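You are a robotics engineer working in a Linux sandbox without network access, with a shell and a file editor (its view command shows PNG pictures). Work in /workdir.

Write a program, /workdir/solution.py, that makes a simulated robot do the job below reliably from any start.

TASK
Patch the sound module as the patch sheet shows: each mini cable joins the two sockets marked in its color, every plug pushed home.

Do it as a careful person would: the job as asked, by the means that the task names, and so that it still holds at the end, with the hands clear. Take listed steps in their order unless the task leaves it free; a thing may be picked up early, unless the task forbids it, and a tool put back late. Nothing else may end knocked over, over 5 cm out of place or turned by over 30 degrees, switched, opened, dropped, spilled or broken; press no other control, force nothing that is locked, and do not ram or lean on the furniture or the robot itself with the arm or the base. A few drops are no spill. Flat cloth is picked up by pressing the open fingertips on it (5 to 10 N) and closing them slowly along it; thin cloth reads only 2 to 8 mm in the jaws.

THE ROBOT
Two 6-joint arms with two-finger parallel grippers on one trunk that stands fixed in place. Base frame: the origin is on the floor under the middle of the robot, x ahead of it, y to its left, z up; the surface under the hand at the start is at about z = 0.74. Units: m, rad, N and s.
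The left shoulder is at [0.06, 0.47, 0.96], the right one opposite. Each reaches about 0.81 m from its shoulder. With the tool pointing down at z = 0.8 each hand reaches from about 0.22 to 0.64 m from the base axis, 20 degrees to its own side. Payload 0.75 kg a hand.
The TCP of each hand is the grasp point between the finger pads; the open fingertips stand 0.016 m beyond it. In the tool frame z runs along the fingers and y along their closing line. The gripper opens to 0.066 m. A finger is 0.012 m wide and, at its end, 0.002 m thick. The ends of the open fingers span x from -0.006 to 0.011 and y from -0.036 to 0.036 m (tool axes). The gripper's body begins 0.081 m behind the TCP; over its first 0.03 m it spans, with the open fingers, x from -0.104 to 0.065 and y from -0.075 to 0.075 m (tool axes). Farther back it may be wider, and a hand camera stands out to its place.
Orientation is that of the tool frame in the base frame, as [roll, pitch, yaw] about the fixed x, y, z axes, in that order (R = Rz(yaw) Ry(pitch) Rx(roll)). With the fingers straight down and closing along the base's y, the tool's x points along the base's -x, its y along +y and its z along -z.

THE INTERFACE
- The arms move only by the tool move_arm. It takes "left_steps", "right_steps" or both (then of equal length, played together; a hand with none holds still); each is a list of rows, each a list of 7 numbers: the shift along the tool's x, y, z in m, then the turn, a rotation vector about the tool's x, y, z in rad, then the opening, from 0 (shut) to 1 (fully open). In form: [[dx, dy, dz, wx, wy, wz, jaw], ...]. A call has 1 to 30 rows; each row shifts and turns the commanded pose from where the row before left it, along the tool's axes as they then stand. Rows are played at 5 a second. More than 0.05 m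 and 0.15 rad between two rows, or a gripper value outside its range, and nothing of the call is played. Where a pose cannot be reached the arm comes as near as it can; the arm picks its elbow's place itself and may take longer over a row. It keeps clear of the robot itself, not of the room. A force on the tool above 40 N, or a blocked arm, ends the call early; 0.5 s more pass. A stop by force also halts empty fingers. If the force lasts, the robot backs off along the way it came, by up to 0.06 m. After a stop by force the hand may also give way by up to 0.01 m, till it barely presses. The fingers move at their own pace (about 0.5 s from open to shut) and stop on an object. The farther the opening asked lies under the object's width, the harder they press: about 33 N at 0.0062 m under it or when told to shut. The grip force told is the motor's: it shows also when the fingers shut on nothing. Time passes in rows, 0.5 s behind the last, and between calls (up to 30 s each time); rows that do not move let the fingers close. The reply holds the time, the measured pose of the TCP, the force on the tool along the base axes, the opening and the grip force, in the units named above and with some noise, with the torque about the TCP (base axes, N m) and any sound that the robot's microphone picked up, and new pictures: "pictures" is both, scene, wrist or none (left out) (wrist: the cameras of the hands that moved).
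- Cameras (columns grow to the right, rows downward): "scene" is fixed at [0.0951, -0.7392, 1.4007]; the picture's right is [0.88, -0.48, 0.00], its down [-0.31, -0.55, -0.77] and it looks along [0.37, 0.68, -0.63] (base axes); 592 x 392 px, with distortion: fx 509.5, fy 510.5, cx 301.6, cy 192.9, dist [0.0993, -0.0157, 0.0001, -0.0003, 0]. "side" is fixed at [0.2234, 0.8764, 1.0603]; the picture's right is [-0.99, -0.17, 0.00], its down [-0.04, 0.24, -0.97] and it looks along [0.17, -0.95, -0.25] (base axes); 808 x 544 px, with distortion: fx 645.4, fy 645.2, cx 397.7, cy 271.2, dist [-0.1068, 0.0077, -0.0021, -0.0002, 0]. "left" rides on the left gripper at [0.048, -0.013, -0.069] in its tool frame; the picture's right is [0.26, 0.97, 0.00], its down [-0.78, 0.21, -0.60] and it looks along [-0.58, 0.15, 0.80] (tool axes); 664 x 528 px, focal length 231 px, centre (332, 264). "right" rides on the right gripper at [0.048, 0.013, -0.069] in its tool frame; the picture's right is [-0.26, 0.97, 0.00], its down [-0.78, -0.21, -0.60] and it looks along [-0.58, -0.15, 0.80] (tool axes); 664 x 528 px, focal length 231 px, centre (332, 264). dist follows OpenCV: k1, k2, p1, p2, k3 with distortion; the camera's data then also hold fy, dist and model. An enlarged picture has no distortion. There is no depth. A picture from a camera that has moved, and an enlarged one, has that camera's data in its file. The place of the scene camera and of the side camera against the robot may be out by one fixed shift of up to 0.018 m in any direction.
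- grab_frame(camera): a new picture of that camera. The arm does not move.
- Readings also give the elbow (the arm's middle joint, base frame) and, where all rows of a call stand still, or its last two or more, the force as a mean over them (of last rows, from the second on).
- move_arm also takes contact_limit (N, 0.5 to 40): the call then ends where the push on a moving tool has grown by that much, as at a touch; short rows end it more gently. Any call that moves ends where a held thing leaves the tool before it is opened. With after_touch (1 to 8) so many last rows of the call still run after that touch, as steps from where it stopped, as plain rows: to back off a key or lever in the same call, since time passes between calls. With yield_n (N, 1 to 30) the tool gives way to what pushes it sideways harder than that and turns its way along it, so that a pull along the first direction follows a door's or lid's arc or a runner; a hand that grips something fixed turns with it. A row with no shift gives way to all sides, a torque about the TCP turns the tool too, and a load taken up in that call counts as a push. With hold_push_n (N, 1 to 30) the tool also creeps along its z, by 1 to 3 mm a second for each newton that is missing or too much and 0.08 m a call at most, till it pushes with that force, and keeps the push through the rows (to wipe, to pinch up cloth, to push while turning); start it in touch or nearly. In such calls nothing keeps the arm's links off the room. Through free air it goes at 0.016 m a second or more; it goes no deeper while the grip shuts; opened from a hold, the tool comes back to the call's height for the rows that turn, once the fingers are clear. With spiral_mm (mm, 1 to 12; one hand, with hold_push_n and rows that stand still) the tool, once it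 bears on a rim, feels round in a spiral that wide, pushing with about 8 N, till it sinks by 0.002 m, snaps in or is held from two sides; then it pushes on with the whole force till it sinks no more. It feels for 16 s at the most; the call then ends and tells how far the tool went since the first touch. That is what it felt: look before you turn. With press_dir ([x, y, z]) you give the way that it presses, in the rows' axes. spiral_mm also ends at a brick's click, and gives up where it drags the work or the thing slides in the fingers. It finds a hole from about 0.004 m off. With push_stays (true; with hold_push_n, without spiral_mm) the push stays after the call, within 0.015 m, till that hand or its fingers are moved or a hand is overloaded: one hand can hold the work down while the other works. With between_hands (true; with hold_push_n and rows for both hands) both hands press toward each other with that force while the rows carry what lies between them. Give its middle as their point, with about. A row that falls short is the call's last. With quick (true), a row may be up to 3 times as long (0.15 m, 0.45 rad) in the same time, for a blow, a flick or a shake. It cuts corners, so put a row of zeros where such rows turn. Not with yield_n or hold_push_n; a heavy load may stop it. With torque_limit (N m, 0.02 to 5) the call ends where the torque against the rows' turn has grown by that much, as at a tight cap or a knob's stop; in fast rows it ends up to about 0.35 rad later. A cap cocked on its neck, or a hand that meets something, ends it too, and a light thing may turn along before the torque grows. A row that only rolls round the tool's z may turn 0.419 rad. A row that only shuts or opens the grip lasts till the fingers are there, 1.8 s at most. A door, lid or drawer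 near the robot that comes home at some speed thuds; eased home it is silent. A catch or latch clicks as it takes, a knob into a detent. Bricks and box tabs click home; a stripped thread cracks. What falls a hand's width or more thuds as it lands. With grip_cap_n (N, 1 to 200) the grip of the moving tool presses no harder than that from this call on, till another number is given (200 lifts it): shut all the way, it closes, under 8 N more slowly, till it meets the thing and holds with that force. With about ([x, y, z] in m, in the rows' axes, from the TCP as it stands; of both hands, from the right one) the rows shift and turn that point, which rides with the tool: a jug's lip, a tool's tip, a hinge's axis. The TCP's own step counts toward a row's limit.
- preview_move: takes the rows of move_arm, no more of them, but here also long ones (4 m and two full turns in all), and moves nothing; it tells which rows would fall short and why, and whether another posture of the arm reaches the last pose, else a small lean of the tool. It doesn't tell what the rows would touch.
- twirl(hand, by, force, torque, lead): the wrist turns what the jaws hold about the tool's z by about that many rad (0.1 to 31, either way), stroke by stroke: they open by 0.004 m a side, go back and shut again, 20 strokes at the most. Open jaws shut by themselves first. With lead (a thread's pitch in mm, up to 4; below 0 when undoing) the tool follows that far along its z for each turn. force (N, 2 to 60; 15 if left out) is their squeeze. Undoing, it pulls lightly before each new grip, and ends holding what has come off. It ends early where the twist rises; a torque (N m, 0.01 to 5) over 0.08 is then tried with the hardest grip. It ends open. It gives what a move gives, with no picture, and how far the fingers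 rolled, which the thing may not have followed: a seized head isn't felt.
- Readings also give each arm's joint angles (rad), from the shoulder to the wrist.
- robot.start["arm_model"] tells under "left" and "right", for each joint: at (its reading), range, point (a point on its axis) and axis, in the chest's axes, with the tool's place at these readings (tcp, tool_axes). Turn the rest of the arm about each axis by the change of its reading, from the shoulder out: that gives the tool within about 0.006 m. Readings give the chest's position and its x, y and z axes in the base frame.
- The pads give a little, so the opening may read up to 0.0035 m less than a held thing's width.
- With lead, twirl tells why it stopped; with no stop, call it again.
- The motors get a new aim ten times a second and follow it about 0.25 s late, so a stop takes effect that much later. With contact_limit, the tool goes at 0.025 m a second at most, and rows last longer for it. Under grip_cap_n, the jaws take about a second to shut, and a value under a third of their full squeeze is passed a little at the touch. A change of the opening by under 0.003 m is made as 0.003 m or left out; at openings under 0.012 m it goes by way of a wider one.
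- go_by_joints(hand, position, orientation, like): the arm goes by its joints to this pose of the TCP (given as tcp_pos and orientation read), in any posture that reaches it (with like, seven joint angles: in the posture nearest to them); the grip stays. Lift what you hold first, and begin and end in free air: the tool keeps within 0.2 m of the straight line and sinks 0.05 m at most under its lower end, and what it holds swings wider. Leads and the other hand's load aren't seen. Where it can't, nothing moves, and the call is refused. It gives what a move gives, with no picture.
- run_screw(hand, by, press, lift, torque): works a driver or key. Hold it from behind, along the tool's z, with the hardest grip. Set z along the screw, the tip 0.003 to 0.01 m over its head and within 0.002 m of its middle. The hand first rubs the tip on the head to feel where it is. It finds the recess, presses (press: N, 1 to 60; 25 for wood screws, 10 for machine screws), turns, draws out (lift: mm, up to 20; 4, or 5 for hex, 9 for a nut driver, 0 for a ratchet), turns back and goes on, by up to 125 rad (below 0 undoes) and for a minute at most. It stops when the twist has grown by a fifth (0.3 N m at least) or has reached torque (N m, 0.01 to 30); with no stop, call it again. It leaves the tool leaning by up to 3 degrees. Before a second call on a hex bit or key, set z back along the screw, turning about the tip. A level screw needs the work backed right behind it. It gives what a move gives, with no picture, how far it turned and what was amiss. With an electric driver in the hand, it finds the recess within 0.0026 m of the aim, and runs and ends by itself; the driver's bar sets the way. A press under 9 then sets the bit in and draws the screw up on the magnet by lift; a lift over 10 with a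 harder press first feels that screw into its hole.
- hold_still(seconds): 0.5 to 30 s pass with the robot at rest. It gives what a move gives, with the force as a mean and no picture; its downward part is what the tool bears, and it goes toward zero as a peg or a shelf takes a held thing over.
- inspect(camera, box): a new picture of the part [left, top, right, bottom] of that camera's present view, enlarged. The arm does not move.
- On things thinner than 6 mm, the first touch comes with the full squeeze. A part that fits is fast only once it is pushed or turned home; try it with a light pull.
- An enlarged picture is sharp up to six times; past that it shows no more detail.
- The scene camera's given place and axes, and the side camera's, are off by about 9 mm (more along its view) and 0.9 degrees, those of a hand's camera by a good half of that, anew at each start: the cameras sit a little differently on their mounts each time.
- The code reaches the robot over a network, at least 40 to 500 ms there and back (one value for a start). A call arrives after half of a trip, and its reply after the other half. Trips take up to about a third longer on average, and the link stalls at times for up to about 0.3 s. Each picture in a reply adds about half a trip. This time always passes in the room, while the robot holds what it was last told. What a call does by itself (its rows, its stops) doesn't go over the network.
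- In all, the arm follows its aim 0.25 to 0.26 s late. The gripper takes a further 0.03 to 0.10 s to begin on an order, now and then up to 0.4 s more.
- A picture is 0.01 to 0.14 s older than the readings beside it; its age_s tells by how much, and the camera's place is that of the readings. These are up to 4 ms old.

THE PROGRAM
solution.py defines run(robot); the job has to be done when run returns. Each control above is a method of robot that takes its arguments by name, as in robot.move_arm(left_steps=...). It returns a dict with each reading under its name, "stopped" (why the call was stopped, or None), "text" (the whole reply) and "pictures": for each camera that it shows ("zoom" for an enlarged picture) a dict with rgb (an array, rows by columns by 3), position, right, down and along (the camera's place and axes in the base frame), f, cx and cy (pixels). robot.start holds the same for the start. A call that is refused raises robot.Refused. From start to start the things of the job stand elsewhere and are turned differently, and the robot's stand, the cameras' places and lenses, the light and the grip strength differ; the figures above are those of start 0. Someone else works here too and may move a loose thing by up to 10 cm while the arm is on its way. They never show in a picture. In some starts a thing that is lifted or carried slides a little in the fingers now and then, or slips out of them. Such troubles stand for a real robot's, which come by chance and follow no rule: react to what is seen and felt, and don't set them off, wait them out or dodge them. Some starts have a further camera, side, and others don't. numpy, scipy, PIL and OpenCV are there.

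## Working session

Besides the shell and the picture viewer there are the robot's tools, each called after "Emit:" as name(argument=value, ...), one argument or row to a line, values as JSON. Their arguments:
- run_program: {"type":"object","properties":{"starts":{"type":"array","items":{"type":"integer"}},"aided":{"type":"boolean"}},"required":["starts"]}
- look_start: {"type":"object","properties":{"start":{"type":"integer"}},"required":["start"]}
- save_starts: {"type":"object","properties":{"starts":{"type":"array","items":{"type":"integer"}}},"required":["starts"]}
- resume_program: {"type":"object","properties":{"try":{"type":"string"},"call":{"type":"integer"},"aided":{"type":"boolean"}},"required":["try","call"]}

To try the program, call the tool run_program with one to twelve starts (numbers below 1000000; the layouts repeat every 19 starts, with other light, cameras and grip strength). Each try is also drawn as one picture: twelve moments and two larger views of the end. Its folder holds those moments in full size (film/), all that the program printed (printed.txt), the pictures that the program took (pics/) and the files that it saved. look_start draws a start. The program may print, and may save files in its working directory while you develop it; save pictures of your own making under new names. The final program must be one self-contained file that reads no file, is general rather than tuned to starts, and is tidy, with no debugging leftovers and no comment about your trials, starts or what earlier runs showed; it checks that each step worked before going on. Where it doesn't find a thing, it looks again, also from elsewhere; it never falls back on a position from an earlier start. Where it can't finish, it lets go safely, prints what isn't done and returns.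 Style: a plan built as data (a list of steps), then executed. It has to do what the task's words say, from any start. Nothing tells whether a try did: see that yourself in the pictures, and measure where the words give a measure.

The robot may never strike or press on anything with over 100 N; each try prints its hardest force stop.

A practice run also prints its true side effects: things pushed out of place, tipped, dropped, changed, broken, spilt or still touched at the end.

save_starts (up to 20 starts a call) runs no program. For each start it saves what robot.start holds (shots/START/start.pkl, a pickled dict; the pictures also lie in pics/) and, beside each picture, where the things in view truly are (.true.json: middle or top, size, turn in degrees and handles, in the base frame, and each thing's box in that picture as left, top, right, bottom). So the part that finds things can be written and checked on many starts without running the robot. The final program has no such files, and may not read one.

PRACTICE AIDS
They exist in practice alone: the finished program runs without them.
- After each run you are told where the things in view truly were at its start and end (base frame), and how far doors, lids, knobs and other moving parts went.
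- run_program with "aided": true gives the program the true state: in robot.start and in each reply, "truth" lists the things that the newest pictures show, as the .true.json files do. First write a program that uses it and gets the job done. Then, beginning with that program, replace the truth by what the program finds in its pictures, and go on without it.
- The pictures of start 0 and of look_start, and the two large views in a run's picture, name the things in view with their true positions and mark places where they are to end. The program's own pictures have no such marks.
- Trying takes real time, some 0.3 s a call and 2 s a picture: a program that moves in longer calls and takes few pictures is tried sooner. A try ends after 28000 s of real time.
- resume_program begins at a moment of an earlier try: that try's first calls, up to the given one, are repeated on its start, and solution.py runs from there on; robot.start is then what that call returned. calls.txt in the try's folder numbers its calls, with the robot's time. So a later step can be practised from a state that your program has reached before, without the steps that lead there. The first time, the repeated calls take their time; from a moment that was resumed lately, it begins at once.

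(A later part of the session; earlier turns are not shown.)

```bash
cd /workdir; head -c 29000 src/i_hold.py
```

```text
# ------------------------------------------------------------- holding plugs

class Hold:
    """A way to hold a plug.

    angle is that between the fingers and the pin, which leans toward the camera; the fingers
    meet the axis so far back from the pin's tip, and so deep along their own length.
    """

    def __init__(self, angle, back, depth):
        self.angle, self.back = np.asarray(angle), back
        self.point = np.array([FINGER_MIDDLE, 0, FINGER_END - depth])

    def tool(self, plug, closing):
        """Tool poses that hold the plug so, once fingers that close along the given directions have squared it."""
        axis, angle = unit(plug[:3, 2] - (closing @ plug[:3, 2])[..., None] * closing), self.angle[..., None]
        z = axis * np.cos(angle) + np.cross(axis, closing) * np.sin(angle)
        axes = np.stack(np.broadcast_arrays(np.cross(closing, z), closing, z), -1)
        return frame(axes, on_axis(plug, self.back) - axes @ self.point)

    def plug(self):
        """The plug's frame in the tool frame."""
        return plug_frame(self.point, about(Y, self.angle)[:, 2], self.back)


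# Holds for plugging in; the flatter ones reach farther.
INSERTS = [Hold(angle * DEG, 0.030, 0.009) for angle in (48, 51.5, 55)]
# A hold that keeps the fingers clear of a cable that curls behind its plug.
BY_THE_FRONT = Hold(75 * DEG, 0.021, 0.008)
PICK_DEPTH, NARROW, ONE_PLUG = 0.0038, 0.024, (0.006, 0.0115)
CABLE, HANGING_Z, CLOSE = 0.3, 1.0, 0.025
# How far the hand leans to swivel a plug on the table, and how much farther till its housing is just clear of the table.
SWIVEL_TILT, FURTHER_TILT = 43 * DEG, 5 * DEG
PIVOT = np.array([FINGER_MIDDLE, 0, FINGER_END - PICK_DEPTH])
DRAWN_IN = np.array([0.001, 0, -0.002])  # how closing fingers shift a hanging plug
# How far from its expected place a held plug is searched for, in the tool frame: along, across and out of the
# fingers' plane; and how far turned in and out of that plane.
GRIP_RANGES = np.array([0.01, 0.008, 0.002, 0.55, 0.3])
LEEWAY = 1.25  # the misfit that is put up with where gripping anew would cost much


class Grip:
    """What a hand holds: a cable's colour and the plug's frame in the tool frame."""

    def __init__(self, colour, plug):
        self.colour, self.plug = colour, plug
        self.unseen = self.failures = 0
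        self.socket = None  # the socket that the pin is in
        self.evaded = []  # for each try that the cable's other plug has evaded, the way that the hand leant
        self.forget_sightings()

    def forget_sightings(self):
        self.bearings, self.ranges = collections.deque(maxlen=3), collections.deque(maxlen=9)
        self.merit = 0.0  # that of the clearest sighting
        self.landed = False  # once the tip has touched the panel, touch tells its range better than sight

    def note(self, plug, merit, eye):
        """Take in one more sighting of the plug's ends. A picture tells their bearings well, but their ranges badly."""
        ends = on_axis(plug, np.array([0, BARREL_END])) - eye
        self.bearings.append(unit(ends))
        if not (self.landed and len(self.ranges) > 2):
            self.ranges.append(length(ends))
        tip, rear = eye + unit(np.median(self.bearings, 0)) * np.median(self.ranges, 0)[:, None]
        self.plug, self.merit = plug_frame(tip, unit(tip - rear)), max(self.merit, merit)

    def angle(self):
        """The angle between the fingers and the pin."""
        return np.arctan2(self.plug[0, 2], self.plug[2, 2])

    def reach(self):
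        """How far back from the pin's tip the fingers meet the plug's axis, and how deep along their own length."""
        back = (self.plug[0, 3] - FINGER_MIDDLE) / max(self.plug[0, 2], 0.1)
        return back, FINGER_END - on_axis(self.plug, back)[2]

    def misfit(self, side):
        """How far the plug is from sitting as it should for entering a socket; up to 1 will do."""
        back, depth = self.reach()
        return 0.3 * self.failures + max(
            abs(depth - 0.011) / 0.012, abs(back - 0.03) / 0.01, abs(self.angle() / DEG - 48) / 18, abs(self.plug[1, 2]) / 0.3,
            (0.026 - clearance(self.plug, side)) / 0.02, 0.72 * np.sqrt(self.unseen))

    def firm(self, side):
        """Whether the plug can be pushed home as it is held."""
        return self.reach()[1] > 0.005 and clearance(self.plug, side) > PIN + 0.005


def clearance(held, side):
    """How far the whole hand stays behind the tip of a held plug."""
    spheres = hand_spheres(side, 2 * BARREL_RADIUS)
    return ((held[:3, 3] - spheres[:, :3]) @ held[:3, 2] - spheres[:, 3]).min()


def upright(held, point, back, headings):
    """Tool poses, toward the headings, that have a held plug pin down through point, so far back from its tip."""
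    axes = aligning(held[:3, 2], -Z)
    axes = about(Z, headings - np.arctan2(axes[1, 2], axes[0, 2])) @ axes
    return frame(axes, point - axes @ on_axis(held, back))


def steeper(pose):
    """A pose for swivelling, with the hand leant as far as it may."""
    return pose @ frame(about(Y, FURTHER_TILT), PIVOT) @ shift(-PIVOT)


def facing(plug):
    """A frame at the plug's middle with x along its pin and z toward the origin, as far as that goes."""
    middle, x = on_axis(plug, PLUG_MIDDLE), plug[:3, 2]
    y = unit(np.cross(x, middle))
    return frame(np.transpose([x, y, np.cross(x, y)]), middle)


def fit_grip(arm, picture):
    """Measure in a picture how the plug sits in the fingers; tells whether it was seen."""
    grip, tool = arm.grip, inverse(arm.mount)
    along, across = about(Y, grip.angle())[:, [2, 0]].T
    ranges = GRIP_RANGES[:, None] * [along, across, Y, across, Y] @ tool[:3, :3].T
    likeness, before = picture.likeness(grip.colour), tool @ grip.plug
    plug, merit = fit_plug(picture, likeness, before, ranges)
    gain = merit - plug_merits(picture, softened(picture, likeness, before), before[:3, 3], before[:3, 2])
    g = arm.mount @ plug; b = (g[0, 3] - FINGER_MIDDLE) / max(g[0, 2], 0.1); print('   grip', round(merit, 2), 'gain', round(gain, 2), 'back', round(b * 1e3, 1), 'depth', round((FINGER_END - on_axis(g, b)[2]) * 1e3, 1), np.degrees(np.arctan2(g[:2, 2], g[2, 2])).round(1))  # DEV
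    if merit < 0.72:
        return False
    if gain > 0.25 + 0.5 * max(0, grip.merit - merit):  # it has moved
        grip.forget_sightings()
    if merit > grip.merit - 0.2:  # else it is partly hidden
        grip.note(arm.mount @ plug, merit, arm.mount[:3, 3])
    grip.unseen = 0
    return True


def covered(picture, points, colours):
    """For points in the base frame, whether the picture shows one of the colours there."""
    pixels = picture.pixel(carry(inverse(picture.pose), points))
    return picture.shows(pixels) & (np.max([sample(picture.likeness(colour), pixels) for colour in colours], 0) > 0.6)


def flanks(picture, plug, backs):
    """How much of the table is covered by cables to the left and to the right of a lying plug, so far back from its tip."""
    along, aside = combinations(np.linspace(-0.008, 0.008, 13), np.arange(0.0075, 0.017, 0.001))
    places, aside = on_axis(plug, np.add.outer(backs, along)) - 0.003 * Z, np.outer(aside, unit(np.cross(Z, plug[:3, 2])))
    return np.array([covered(picture, places + sign * aside, COLOURS).mean(-1) for sign in (1, -1)])


class Handling:
    """Picks a cable up and passes its ends between the hands till both hold them fit to plug in."""

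    def __init__(self, rig, survey):
        self.rig, self.survey, self.world, self.arms = rig, survey, rig.world, rig.arms
        self.partings = collections.Counter()  # for each colour, how often its plugs were parted from their neighbours
        self.picks = collections.Counter()  # for each colour and arm, how often that arm has gone for it

    def glimpse(self, arm, colour, plug, spread, hanging):
        """The plugs that one picture shows around the expected one, the nearest first."""
        middle = on_axis(plug, PLUG_MIDDLE)
        picture = self.rig.look(arm, middle, 2 * spread + 0.06)
        plane, eye = picture.pose @ facing(inverse(picture.pose) @ plug), picture.pose[:3, 3]
        search = LYING_NEAR if not hanging else HANGING_ANYWHERE if spread > 0.04 else HANGING_NEAR
        seen = plugs_in(picture, colour, plane, spread, search)
        seen = [plug for plug in seen if length(np.cross(unit(on_axis(plug, PLUG_MIDDLE) - eye), middle - eye)) < 1.3 * spread]
        return sorted(seen, key=lambda plug: length(on_axis(plug, PLUG_MIDDLE) - middle))

    def sight(self, arm, colour, plug, spreads, hanging=True):
        """The plug that is expected about there, as the hand sees it now; what a wide look finds is looked at closely."""
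        for spread in spreads:
            for seen in self.glimpse(arm, colour, plug, spread, hanging)[:2]:
                closer = self.glimpse(arm, colour, seen, CLOSE, hanging) if spread > 0.05 and hanging else [seen]
                if closer:
                    return closer[0]
            print('   not seen', spread)  # DEV
            self.rig.wait(1)
        raise Trouble(f"the {colour} plug is not where it was expected")

    def note_grip(self, arm, colour, hold):
        """Check that the shut fingers hold one plug, and note it."""
        print('   shut', round(arm.opening, 4), arm.force)  # DEV
        if not ONE_PLUG[0] < arm.opening < ONE_PLUG[1]:
            raise Trouble(f"the {arm.name} hand did not get the {colour} plug alone")
        arm.grip = Grip(colour, hold.plug())

    def shut(self, arm, colour, hold):
        self.rig.set_jaw(arm, 0)
        self.note_grip(arm, colour, hold)

    def look_at_grip(self, arm):
        return self.rig.look(arm, carry(arm.pose, on_axis(arm.grip.plug, 0.022)), 0.07)

    def see_grip(self, arm):
        """Measure the grip in a close picture; tells whether the plug was seen, and counts the times that it was not."""
        arm.grip.unseen += 1
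        return fit_grip(arm, self.look_at_grip(arm))

    def let_go(self, arm):
        arm.grip = None
        self.rig.set_jaw(arm, NARROW)

    # ---- picking a cable off the table

    def pick_options(self, picture, colour, plug):
        """For each hand its best way to pick a lying plug, as (cost, arm, plug, hold, pose).

        No cable should lie under the fingers, nor across the plug, least of all ahead of the fingers.
        """
        rolls, angles, backs = combinations(np.arange(-30, 31, 10) * DEG, np.arange(75, 126, 10) * DEG, np.linspace(0.0215, 0.0305, 4))
        flat = plug_frame(on_axis(plug, PLUG_MIDDLE), level(plug[:3, 2]), PLUG_MIDDLE)
        poses = Hold(angles, backs, PICK_DEPTH).tool(flat, about(flat[:3, 2], rolls) @ np.cross(flat[:3, 2], Z))
        clutter = flanks(picture, plug, backs).mean(0)
        along = np.arange(0.002, 0.07, 0.001)
        crossed = covered(picture, on_axis(plug, along) + 0.004 * Z, set(COLOURS) - {colour})
        burden = (crossed * np.where(along < backs[:, None] + 0.008, 3, 1)).max(1)
        for arm in self.arms:
            joints, margin = arm.solve(poses)
            costs = (3 * (angles - 85 * DEG) ** 2 + 8 * rolls ** 2 + 200 * abs(backs - 0.0245)
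                     + 5 * np.tanh(8 * clutter) + burden + length(plug[:3, 3] - arm.shoulder)
                     + crowding(self.world.gaps(arm, joints, NARROW)[:, 1:] - 0.003, 0.025).sum(1)
                     + cramp(np.minimum(margin, arm.solve(shift(0.06 * Z) @ poses)[1]))
                     + self.rig.whim * self.rig.chance.normal())
            best = costs.argmin()
            print('      option', arm.name, costs[best].round(1), clutter[best].round(2), burden[best]) if costs[best] < 9 else 0  # DEV
            yield costs[best], arm, plug, Hold(angles[best], backs[best], PICK_DEPTH), poses[best]

    def pick(self, colour, handicap=lambda arm: 0):
        """Find a loose plug and pick it up, swivelled in the grip for plugging in; handicap is a cost for either arm."""
        self.world.hanging = None
        for picture, plugs in self.survey.search(colour):
            options = [option for plug in plugs for option in self.pick_options(picture, colour, plug)]
            cost, arm, plug, hold, pose = min(options, key=lambda option: option[0] + handicap(option[1]) + 3 * self.picks[colour, option[1]])
            print('   pick', [round(float(o[0]), 2) for o in options], arm.name, plug[:3, 3].round(3), np.degrees(hold.angle).round(), hold.back)  # DEV
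            if cost < 17:
                break
        else:
            raise Trouble(f"no {colour} plug was found within reach")
        left, right = flanks(picture, plug, np.array([hold.back]))[:, 0]
        may_part = self.partings[colour] < 3 and not self.world.over_module(on_axis(plug, PLUG_END), 0.01)
        print('   flanks', round(left, 2), round(right, 2))  # DEV
        if (may_part and max(left, right) > 0.75) or (not self.go_down(arm, colour, plug, hold, pose, NARROW) and may_part):
            self.part(arm, colour, plug, 1 if left > right else -1)
            return self.pick(colour, handicap)
        self.picks[colour, arm] += 1
        self.rig.set_jaw(arm, 0, grip_cap_n=14)
        if arm.opening > ONE_PLUG[1]:
            self.pass_over_neighbour(arm)
        place = carry(arm.pose, hold.point)
        self.rig.straight(arm, shift(0.01 * Z) @ arm.pose, pace=0.35)
        self.note_grip(arm, colour, hold)
        self.draw_forward(arm, level(plug[:3, 2]))

        def clutter(places):
            around = places[:, None] + 0.004 * np.array(list(itertools.product(range(-3, 4), range(-3, 4), [-1])))
            own = covered(picture, around, [colour]) & (length(places - on_axis(plug, hold.back))[:, None] > 0.015)
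            return 3 * np.tanh(8 * (covered(picture, around, set(COLOURS) - {colour}) | own).mean(1))

        self.swivel(arm, self.resting(arm, place, clutter))

    def go_down(self, arm, colour, plug, hold, pose, opening):
        """Bring the fingers, opened so far, down to the table at a lying plug; tells whether they got there."""
        other = self.rig.other(arm)
        arm.jaw = opening / FULL_OPENING
        self.rig.route({arm: arm.solve(shift(0.05 * Z) @ pose)[0], other: other.home})
        return self.touch_down(arm, self.come_over(arm, colour, plug, hold, 0.005 if opening else 0.0022) + 0.002)

    def part(self, arm, colour, plug, side):
        """Put the shut fingers down between a plug's cable and what lies close beside it (1: to its left), and open them."""
        self.partings[colour] += 1
        if arm.pose[2, 3] < PANEL_Z:
            self.rig.straight(arm, shift(0.04 * Z) @ arm.pose)
        angles = np.arange(75, 126, 10) * DEG
        behind = Hold(angles, PLUG_END + 0.008, PICK_DEPTH)
        behind.point += 0.0045 * side * Y
        poses = behind.tool(plug, unit(np.cross(plug[:3, 2], Z)))
        joints = self.rig.cheapest(arm, poses, abs(angles - 90 * DEG) + cramp(arm.solve(shift(0.06 * Z) @ poses)[1]), "the plugs")
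        self.go_down(arm, colour, plug, behind, arm.links(joints)[0], 0)
        self.rig.set_jaw(arm, np.clip(2 * self.world.gaps(arm, arm.joints, 0.02)[1:].min(), NARROW, 0.05))
        self.rig.straight(arm, shift(0.05 * Z) @ arm.pose, pace=0.4)

    def draw_forward(self, arm, forward):
        """Raise the plug and draw it forward as far as there is room, out from under a cable that may lie across it."""
        draws = np.linspace(0, 0.05, 6)
        poses = shift(np.outer(draws, forward) + 0.02 * Z) @ arm.pose
        joints, margin = arm.solve(poses)
        slack = CABLE_REACH - self.rig.tether([poses[:, :3, 3]] * 2)
        room = np.min([self.world.gaps(arm, joints)[:, 1:].min(1), margin, slack], 0)
        self.rig.straight(arm, poses[(draws + 5 * np.minimum.accumulate(room).clip(None, 0.02)).argmax()], pace=0.4)

    def come_over(self, arm, colour, plug, hold, aside):
        """By sight, bring the fingers a little above a lying plug, at most so far aside; tells how far they have to sink then."""
        first = plug
        for tries in range(7):
            if abs(plug[2, 2]) < 0.25:
                plug = plug_frame(on_axis(plug, PLUG_MIDDLE), level(plug[:3, 2]), PLUG_MIDDLE)
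            plug = self.sight(arm, colour, plug, (CLOSE, 0.045, 0.07), hanging=False)
            if length(level(plug[:3, 2]) - level(first[:3, 2])) > 20 * DEG:
                raise Trouble(f"the {colour} plug has been moved")
            way = on_axis(plug, hold.back) + 0.009 * Z - carry(arm.pose, hold.point)
            misses = way @ level(plug[:3, 2]) / 0.004, way @ arm.pose[:3, 1] / aside, way[2] / 0.005
            print('   over', (np.array(misses) * (4, aside * 1e3, 5)).round(1), plug[:3, 3].round(4), plug[:3, 2].round(2), arm.force)  # DEV
            if length(np.array(misses)) < max(1, 0.3 * tries + 0.1):
                return 0.009 - way[2]
            way[2] = max(way[2], TABLE_Z + 0.008 - carry(arm.pose, hold.point)[2]) + 0.016 * (length(way[:2]) > 0.01)
            self.rig.straight(arm, shift(way) @ arm.pose, pace=0.45)
        raise Trouble(f"the {arm.name} hand does not get over the {colour} plug")

    def touch_down(self, arm, distance):
        """Lower the fingertips till they rest lightly on the table; tells whether they got there."""
        goal = arm.pose[2, 3] - distance
        self.rig.press(arm, shift(np.outer((0.4, 0.8, 1, 1), -distance * Z)) @ arm.pose, (0, 1, 2, -2))
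        print('   touch', round(distance * 1e3, 1), 'short', round((arm.pose[2, 3] - goal) * 1e3, 1), arm.pose[2, 3].round(4), arm.force)  # DEV
        return arm.pose[2, 3] - goal < 0.0095

    def pass_over_neighbour(self, arm):
        """Another cable is caught beside the plug: narrow the fingers above it, so that they come down inside it."""
        low = arm.pose
        print('   neighbour', round(arm.opening, 4))  # DEV
        self.rig.set_jaw(arm, 0.018)
        for _ in range(4):
            if arm.pose[2, 3] < low[2, 3] + 0.0035:
                self.rig.straight(arm, shift(0.0055 * Z) @ low)
        self.rig.set_jaw(arm, 0.0115)
        self.touch_down(arm, arm.pose[2, 3] - low[2, 3] + 0.002)
        self.rig.set_jaw(arm, 0)

    def resting(self, arm, place, clutter=lambda places: 0):
        """A pose near a place in which the held plug lies on the table and the hand leans over its cable.

        Other places are taken only near the module, where the table surely is.
        """
        grid = np.transpose(combinations(np.arange(-0.13, 0.08, 0.02), np.arange(-0.34, 0.35, 0.02), [0]))
        places = np.vstack([place, self.world.panel[:3, 3] + grid]) * (1, 1, 0) + (TABLE_Z + 0.005) * Z
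        costs = (15 * length(places - place) + clutter(places) + 99 * self.world.over_module(places, 0.018)
                 + 80 * (self.rig.tether([places] * 2) + 0.02 - CABLE_REACH).clip(0))
        which, headings = combinations(np.argsort(costs)[:70], np.arange(0, 360, 15) * DEG)
        axes = attitude(headings, SWIVEL_TILT, np.pi)
        poses = frame(axes, places[which] - axes @ PIVOT)
        joints, margins = arm.solve(np.array([poses, retracted(poses, 0.03), steeper(poses)]))
        gaps = self.world.gaps(arm, joints)[..., 1:].min((0, 2))
        costs = (costs[which] + 0.8 * abs(joints[0] - arm.joints)[:, 3:].sum(1) + np.where(gaps > 0.006, 0, np.inf)
                 + 2 * cramp(margins.min(0)))
        j = self.rig.cheapest(arm, poses, costs, "a free place on the table"); k = length(joints[0] - j).argmin(); print('   resting', (places[which[k]] - place).round(3), round(headings[k] / DEG), round(costs[k], 1), (j - arm.joints).round(1), gaps[k].min().round(3))  # DEV
        return arm.links(self.rig.cheapest(arm, poses, costs, "a free place on the table"))[0]

    def swivel(self, arm, pose):
        """Press the rear of the lightly held plug on the table, so that it turns between the fingers; then grip it hard."""
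        self.rig.route({arm: arm.solve(retracted(pose, 0.03))[0]})
        arm.grip.plug = frame(about(Y, 60 * DEG - arm.grip.angle()), PIVOT) @ shift(-PIVOT) @ arm.grip.plug
        for _ in range(3):
            poses = np.vstack([blend(arm.pose, pose, np.array([0.3, 0.6, 0.8, 1])), blend(pose, steeper(pose), np.array([0, 0.4, 0.7, 1, 1]))])
            self.rig.press(arm, poses, (0, 0, 1, 3, 3, 3, 3, 3, 0))
            print('   swivel', (carry(arm.pose, PIVOT)[2] - TABLE_Z).round(4), arm.force)  # DEV
            if self.see_grip(arm) and clearance(arm.grip.plug, arm.side) > 0.012:
                break
            pose = shift(((carry(arm.pose, PIVOT) - carry(pose, PIVOT))[2] - 0.007) * Z) @ pose
        self.rig.straight(arm, shift(0.03 * Z) @ arm.pose, pace=0.5)
        self.rig.set_jaw(arm, 0, grip_cap_n=200)

    def lift(self, arm):
        """Raise the held end, as nearly straight up as the arm can, till the cable hangs clear.

        The hand first turns its cable's side inward: later, with its fingers level, that turn would wind the cable round them.
        """
        outward = level(arm.pose[:3, 3] - arm.shoulder)
        turns, pitches, reaches = combinations(np.arange(-30, 31, 15) * DEG, np.arange(0, 131, 10) * DEG, np.arange(-0.15, 0.151, 0.03))
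        axes = attitude(np.arctan2(outward[1], outward[0]) + turns, pitches, arm.side * 80 * DEG)
        for height in (TABLE_Z + 0.18, HANGING_Z + 0.27):
            if height > arm.pose[2, 3] + 0.04:
                poses = frame(axes, (*arm.pose[:2, 3], height) + np.outer(reaches, outward))
                self.rig.route({arm: self.rig.cheapest(arm, poses, pitches + abs(turns) + 15 * abs(reaches), "up")})

    def pick_up(self, colour):
        """Pick a cable up by one plug, and lift it till the other one hangs free."""
        self.pick(colour)
        self.lift(self.rig.holders()[0])

    # ---- taking the hanging end

    def middle(self, taker=None):
        """Where the hands meet: over the module, so that a cable that slips lands within reach; a little toward the taker."""
        return np.array([np.clip(self.world.panel[0, 3] - 0.07, 0.31, 0.41), 0.02 * taker.side if taker else 0, HANGING_Z])

    def presenting(self, arm):
        """Joints that hold the cable's end so that its other plug hangs in the middle.

        One finger is above the other, so a pull cannot swivel the plug, and the cable leaves on the robot's side.
        """
        turns, pitches, rolls = combinations(np.arange(20, 101, 10) * DEG, np.arange(50, 101, 10) * DEG, np.arange(60, 106, 15) * DEG)
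        axes = attitude(-arm.side * turns, pitches, arm.side * rolls)
        cable_end = self.middle(self.rig.other(arm)) + (CABLE + 0.01) * Z + 0.02 * axes @ arm.grip.plug[:3, 2]
        poses = frame(axes, cable_end - axes @ on_axis(arm.grip.plug, PLUG_END))
        costs = 0.5 * abs(turns - 60 * DEG) + abs(pitches - 80 * DEG) + abs(rolls - 90 * DEG)
        return self.rig.cheapest(arm, poses, costs, "the middle", further=lambda joints: 0.5 * abs(joints - arm.joints).max(1))

    def letting_hang(self, arm, hanging):
        """Joints that hold the plug pin down at a place."""
        outward, turns = level(hanging - arm.shoulder), np.arange(-70, 71, 10) * DEG
        poses = upright(arm.grip.plug, hanging, PLUG_MIDDLE, np.arctan2(outward[1], outward[0]) + turns)
        costs = abs(turns) + 3 * cramp(arm.solve(shift(-0.06 * Z) @ np.array([poses, retracted(poses, 0.07)]))[1].min(0))
        return self.rig.cheapest(arm, poses, costs, "the middle", further=lambda joints: 0.3 * abs(joints - arm.joints).max(1))

    def approach(self, arm, plug, hold, distance, inertia):
        """Joints that stand a distance short of holding a hanging plug, with the hand clear of its cable.

        The cable has to pass on the hand's inner side, or it would catch on the housing once the hands are level.
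        """
        other = self.rig.other(arm)
        turns, leans = combinations(np.arange(-70, 71, 10) * DEG, np.arange(-35, 36, 7) * DEG)
        sideways = unit(np.cross(-plug[:3, 2], about(Z, turns) @ level(plug[:3, 3] - arm.shoulder)))
        poses = hold.tool(plug, np.cos(leans)[:, None] * sideways + np.outer(np.sin(leans), plug[:3, 2]))
        body = hand_spheres(arm.side, FULL_OPENING)[:BODY_SPHERES]
        centres = body[:, :3] @ np.swapaxes(poses[:, :3, :3], 1, 2) + poses[:, None, :3, 3]
        rear = on_axis(plug, 0.065)
        cable = np.vstack([np.linspace(rear, end, 20) for end in (self.middle(arm) + CABLE * Z, rear + 0.2 * Z, on_axis(plug, 0.14))])
        gaps = (length(centres[:, :, None] - cable) - body[:, 3:]).min((1, 2))
        postures, margin = arm.solve(poses)
        costs = (7 * (1 - gaps / 0.065).clip(0) ** 2 + 3 * leans ** 2 + 3 * (arm.side * leans < -0.01) + 0.5 * turns ** 2
                 + 2 * cramp(margin / 1.3) + 3 * cramp((postures[:, 2] - JOINT_LOW[2]) / 2.8)
                 + sum(3 * (1 - length(poses[:, :3, 0] - way) / 0.7).clip(0) for way in other.grip.evaded[-2:]))

        def further(joints):
            near = arm.solve(retracted(arm.links(joints)[0], -distance))[0]
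            gaps = gap_between((arm, other), (np.array([joints, near]), other.joints)).min(0)
            return inertia * abs(joints - arm.joints).max(1) + 5 * crowding(gaps, 0.05)

        j = self.rig.cheapest(arm, retracted(poses, distance), costs, "the hanging plug", further=further); k = abs(arm.solve(retracted(poses, distance))[0] - j).sum(1).argmin(); print('   approach', round(turns[k] / DEG), round(leans[k] / DEG), round(gaps[k], 3), j.round(2), plug[:3, 3].round(3), plug[:3, 2].round(2)); return j  # DEV
        return self.rig.cheapest(arm, retracted(poses, distance), costs, "the hanging plug", further=further)

    def come_round(self, arm, colour, plug, hold):
        """By sight, bring the open fingers round a hanging plug."""
        first, dodges = plug, 0
        for tries in range(8):
            before, plug = plug, self.sight(arm, colour, plug, (CLOSE, 0.045, 0.08))
            dodges += tries > 1 and length(on_axis(plug, hold.back) - on_axis(before, hold.back)) > 0.011
            if dodges > 1 or length(plug[:3, 2] - first[:3, 2]) > 30 * DEG:
                raise Trouble(f"the {arm.name} hand pushes the {colour} plug away")
            offset = carry(inverse(arm.pose), on_axis(plug, hold.back)) + DRAWN_IN - hold.point
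            pose = hold.tool(plug, arm.pose[:3, 1]) @ shift(DRAWN_IN)
            turn = length(rotation_vector(inverse(arm.pose) @ pose)) if tries < 4 else 0
            misses = offset @ about(Y, hold.angle) / (0.003, 0.007, 0.0035)
            print('   home', (offset @ about(Y, hold.angle) * 1e3).round(1), round(turn / DEG, 1), plug[:3, 2].round(2), arm.force)  # DEV
            if max(length(misses), turn / (4 * DEG)) < max(1, 0.3 * tries + 0.1):
                return
            if turn < 2.5 * DEG:
                pose = arm.pose @ shift(offset)
            if length(offset) > 0.04 or abs(offset[1]) > arm.opening / 2 - 0.012:
                pose = retracted(pose, 0.022)
            self.rig.straight(arm, pose, pace=0.45)
        raise Trouble(f"the {arm.name} hand does not get round the {colour} plug")

    def let_hang(self, taker, holder):
        """Bring the taker's end down and let it hang; tells where its plug then is."""
        self.spread()
        self.rig.route({holder: self.presenting(holder), taker: self.letting_hang(taker, self.middle(taker) + 0.03 * Z)})
        plug = shift(-0.02 * Z) @ taker.pose @ taker.grip.plug
        taker.grip, holder.grip.evaded = None, []
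        self.rig.set_jaw(taker, FULL_OPENING)
        self.rig.straight(taker, retracted(taker.pose, 0.08))
        return self.sight(taker, holder.grip.colour, plug_frame(on_axis(plug, PLUG_MIDDLE), -Z, PLUG_MIDDLE), (0.06, 0.12))

    def find_hanging(self, taker, holder, hold):
        """Hold the cable up in the middle and find its free plug; a curled cable hangs less far down."""
        taker.jaw = 1.0
        for rise, distance in ((0, 0.14), (0.09, 0.17), (0, 0.22)):
            plug = plug_frame(self.middle(taker) + rise * Z, -Z, PLUG_MIDDLE)
            goals = {} if rise or distance > 0.2 else {holder: self.presenting(holder)}
            self.rig.route({**goals, taker: self.approach(taker, plug, hold, distance, 0 if goals else 0.4)}, floor=HANGING_Z + 0.22)
            self.rig.wait(1.5)
            with contextlib.suppress(Trouble):
                return self.sight(taker, holder.grip.colour, plug, (0.08, 0.14))
            self.rig.check_grips()
        raise Trouble("the cable's free plug was not seen")

    def take_hanging(self, taker, hold):
        """Let the cable hang from the other hand, and take its free end."""
        holder = self.rig.other(taker)
        grip, top = holder.grip, self.middle(taker) + CABLE * Z
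        if len(grip.evaded) % 3 == 2 and not taker.grip:
            hold = BY_THE_FRONT
        self.world.hanging = box_along(self.middle(taker), top, 0.02)
        plug = self.let_hang(taker, holder) if taker.grip else self.find_hanging(taker, holder, hol
```

```bash
cd /workdir; tail -c +29001 src/i_hold.py; cat src/k_job.py src/l_run.py; cat exp/lg.sh
```

```text
d)
        self.world.hanging = box_along(plug[:3, 3], top, 0.015)
        self.rig.route({taker: self.approach(taker, plug, hold, 0.08, 0.4)})
        grip.evaded.append(taker.pose[:3, 0])
        self.come_round(taker, grip.colour, plug, hold)
        self.shut(taker, grip.colour, hold)
        grip.evaded, self.world.hanging = [], None
        self.rig.straight(taker, shift(0.04 * Z + 0.03 * level(taker.shoulder - taker.pose[:3, 3])) @ taker.pose)
        self.see_grip(taker)

    def spread(self):
        """Hold both ends side by side, with their pins down."""
        goals, turns = {}, np.arange(10, 81, 10) * DEG
        for arm in self.arms:
            held = arm.grip.plug if arm.grip.misfit(arm.side) < LEEWAY else INSERTS[0].plug()
            poses = upright(held, self.middle() + (0, 0.1 * arm.side, 0.08), PLUG_MIDDLE, -arm.side * turns)
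            goals[arm] = self.rig.cheapest(arm, poses, abs(turns - 45 * DEG), "the middle")
        self.rig.route(goals)

    def put_down(self):
        """Lay a held cable on the table: beside the module, or in front of it once its other end is plugged in."""
        if len(self.rig.holders()) == 2 and not any(arm.grip.socket for arm in self.arms):
            with contextlib.suppress(Trouble):
                self.spread()
        for arm in sorted(self.rig.holders(), key=lambda arm: arm.pose[2, 3]):
            colour, other = arm.grip.colour, self.rig.other(arm)
            if not (arm.grip.socket or other.grip):
                place = arm.pose[:3, 3] * (1, 1, 0) + TABLE_Z * Z
                if colour not in self.world.entered.values():
                    # The free plug lands far back, and the cable is laid from there toward the robot.
                    far, place = (self.world.panel[:3, 3] + (x, 0.29 * arm.side, TABLE_Z - PANEL_Z) for x in (0.08, -0.07))
                    self.lift(arm)
                    self.rig.route({arm: self.survey.view(arm, far, 0.36), other: other.home})
                with contextlib.suppress(Trouble):
                    pose = self.resting(arm, place)
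                    self.rig.route({arm: arm.solve(retracted(pose, 0.03))[0], other: other.home})
                    self.rig.straight(arm, retracted(pose, 0.01), pace=0.4)
            self.rig.dropped[colour] = arm.pose[:3, 3]
            self.let_go(arm)
            self.rig.withdraw(arm, 0.06)


# -------------------------------------------------------------------- the job

Step = collections.namedtuple("Step", "subject action arguments", defaults=[()])
PATIENCE, TIME_LIMIT = 12, 1400


class Job:
    """Builds the plan from the present state of things, and anew after every trouble."""

    def __init__(self, robot):
        self.world = World()
        self.rig = Rig(robot, self.world)
        self.arms = self.rig.arms
        self.survey = Survey(self.rig)
        self.handling = Handling(self.rig, self.survey)
        self.patching = Patching(self.rig, self.handling)
        self.troubles = collections.Counter()

    def cable_steps(self, colour):
        """The steps that are left for one cable."""
        handling, patching = self.handling, self.patching
        ends = patching.open_ends(colour)
        loose = [end for end in ends if end.socket not in self.world.entered]
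        held = any(arm.grip.colour == colour for arm in self.rig.holders())
        steps = [Step(colour, patching.plug_in, [colour])] * (len(ends) - len(loose))
        if len(loose) == 2:
            if not held:
                steps += [Step(colour, handling.pick_up, [colour])]
            if not (held and all(map(patching.ready, loose))):
                steps += [Step(colour, patching.take_ends, [colour])]
        elif loose and not (held and patching.ready(*loose)):
            steps += [Step(colour, handling.put_down)] * held + [Step(colour, patching.pick_last, [colour])]
        return steps + [Step(colour, patching.plug_in, [colour])] * len(loose)

    def plan(self):
        """The steps that are left; what has given too much trouble is left out."""
        if not self.patching.order:
            steps = [Step("survey", action) for action in
                     (self.survey.find_module, self.survey.read_sheet, self.survey.find_cables, self.patching.choose_order)]
        else:
            steps = [step for colour in self.patching.order for step in self.cable_steps(colour)]
            steps += [Step("check", self.patching.look_over)] * (self.patching.looked_over != self.world.seated)
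        return [step for step in steps if self.troubles[step.subject] < PATIENCE and self.rig.time < TIME_LIMIT]

    def recover(self, subject, trouble):
        """Get the hands clear of whatever went wrong, and see what they still hold; now and then, begin the cable anew."""
        if isinstance(trouble, HeldUp) and [arm.grip.socket for arm in self.rig.holders()] == [None, None]:
            # The cable between the hands has caught on one of them.
            self.handling.let_go(min(self.arms, key=lambda arm: arm.pose[2, 3]))
        for arm in self.arms:
            low = arm.pose[2, 3] < PANEL_Z + 0.07
            if arm.grip and not arm.grip.socket:
                if low:
                    self.rig.straight(arm, shift(0.04 * Z) @ arm.pose, pace=0.35)
                self.rig.set_jaw(arm, 0, grip_cap_n=200)
                self.handling.see_grip(arm)
            elif not arm.grip and (low or arm.jaw == 0 or self.rig.other(arm).grip):
                self.rig.set_jaw(arm, max(NARROW, arm.opening), grip_cap_n=200)
                self.rig.withdraw(arm, 0.06)
        count = self.troubles[subject]
        if count >= PATIENCE or (count % 4 == 0 and subject not in self.world.entered.values()):
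            self.handling.put_down()

    def perform(self, steps):
        """Carry steps out till one goes wrong."""
        for step in steps:
            self.rig.whim = 0.3 * min(self.troubles[step.subject], 4)
            try:
                step.action(*step.arguments)
            except (Trouble, self.rig.robot.Refused) as trouble:
                print(f"{step.subject}: {trouble}")
                self.troubles[step.subject] += 1
                for _ in range(3):
                    with contextlib.suppress(Trouble, self.rig.robot.Refused):
                        return self.recover(step.subject, trouble)
                return

    def finish(self):
        """Let go of everything, park the hands and tell what is not done."""
        self.perform([Step("parking", self.handling.put_down)])
        for arm in self.arms:
            arm.grip, arm.jaw = None, 1.0
        self.perform([Step("parking", self.rig.route, ({arm: arm.home for arm in self.arms},))])
        if not self.world.wiring:
            print("Not done: the module and its patch sheet could not be made out.")
        for colour, sockets in self.world.wiring.items():
            if not all(socket in self.world.seated for socket in sockets):
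                print(f"Not done: the {colour} cable is not patched.")


def run(robot):
    job = Job(robot)
    while plan := job.plan():
        job.perform(plan)
    job.finish()
#!/bin/bash
cut -c1-${W:-130} /workdir/runs/$1/out.txt | sed -E 's/ cpu=[0-9]+ w=[0-9:]+//; s/ +/ /g' | grep -v -E "^ (${X:-zzz}|option|aim|feel)" 
```

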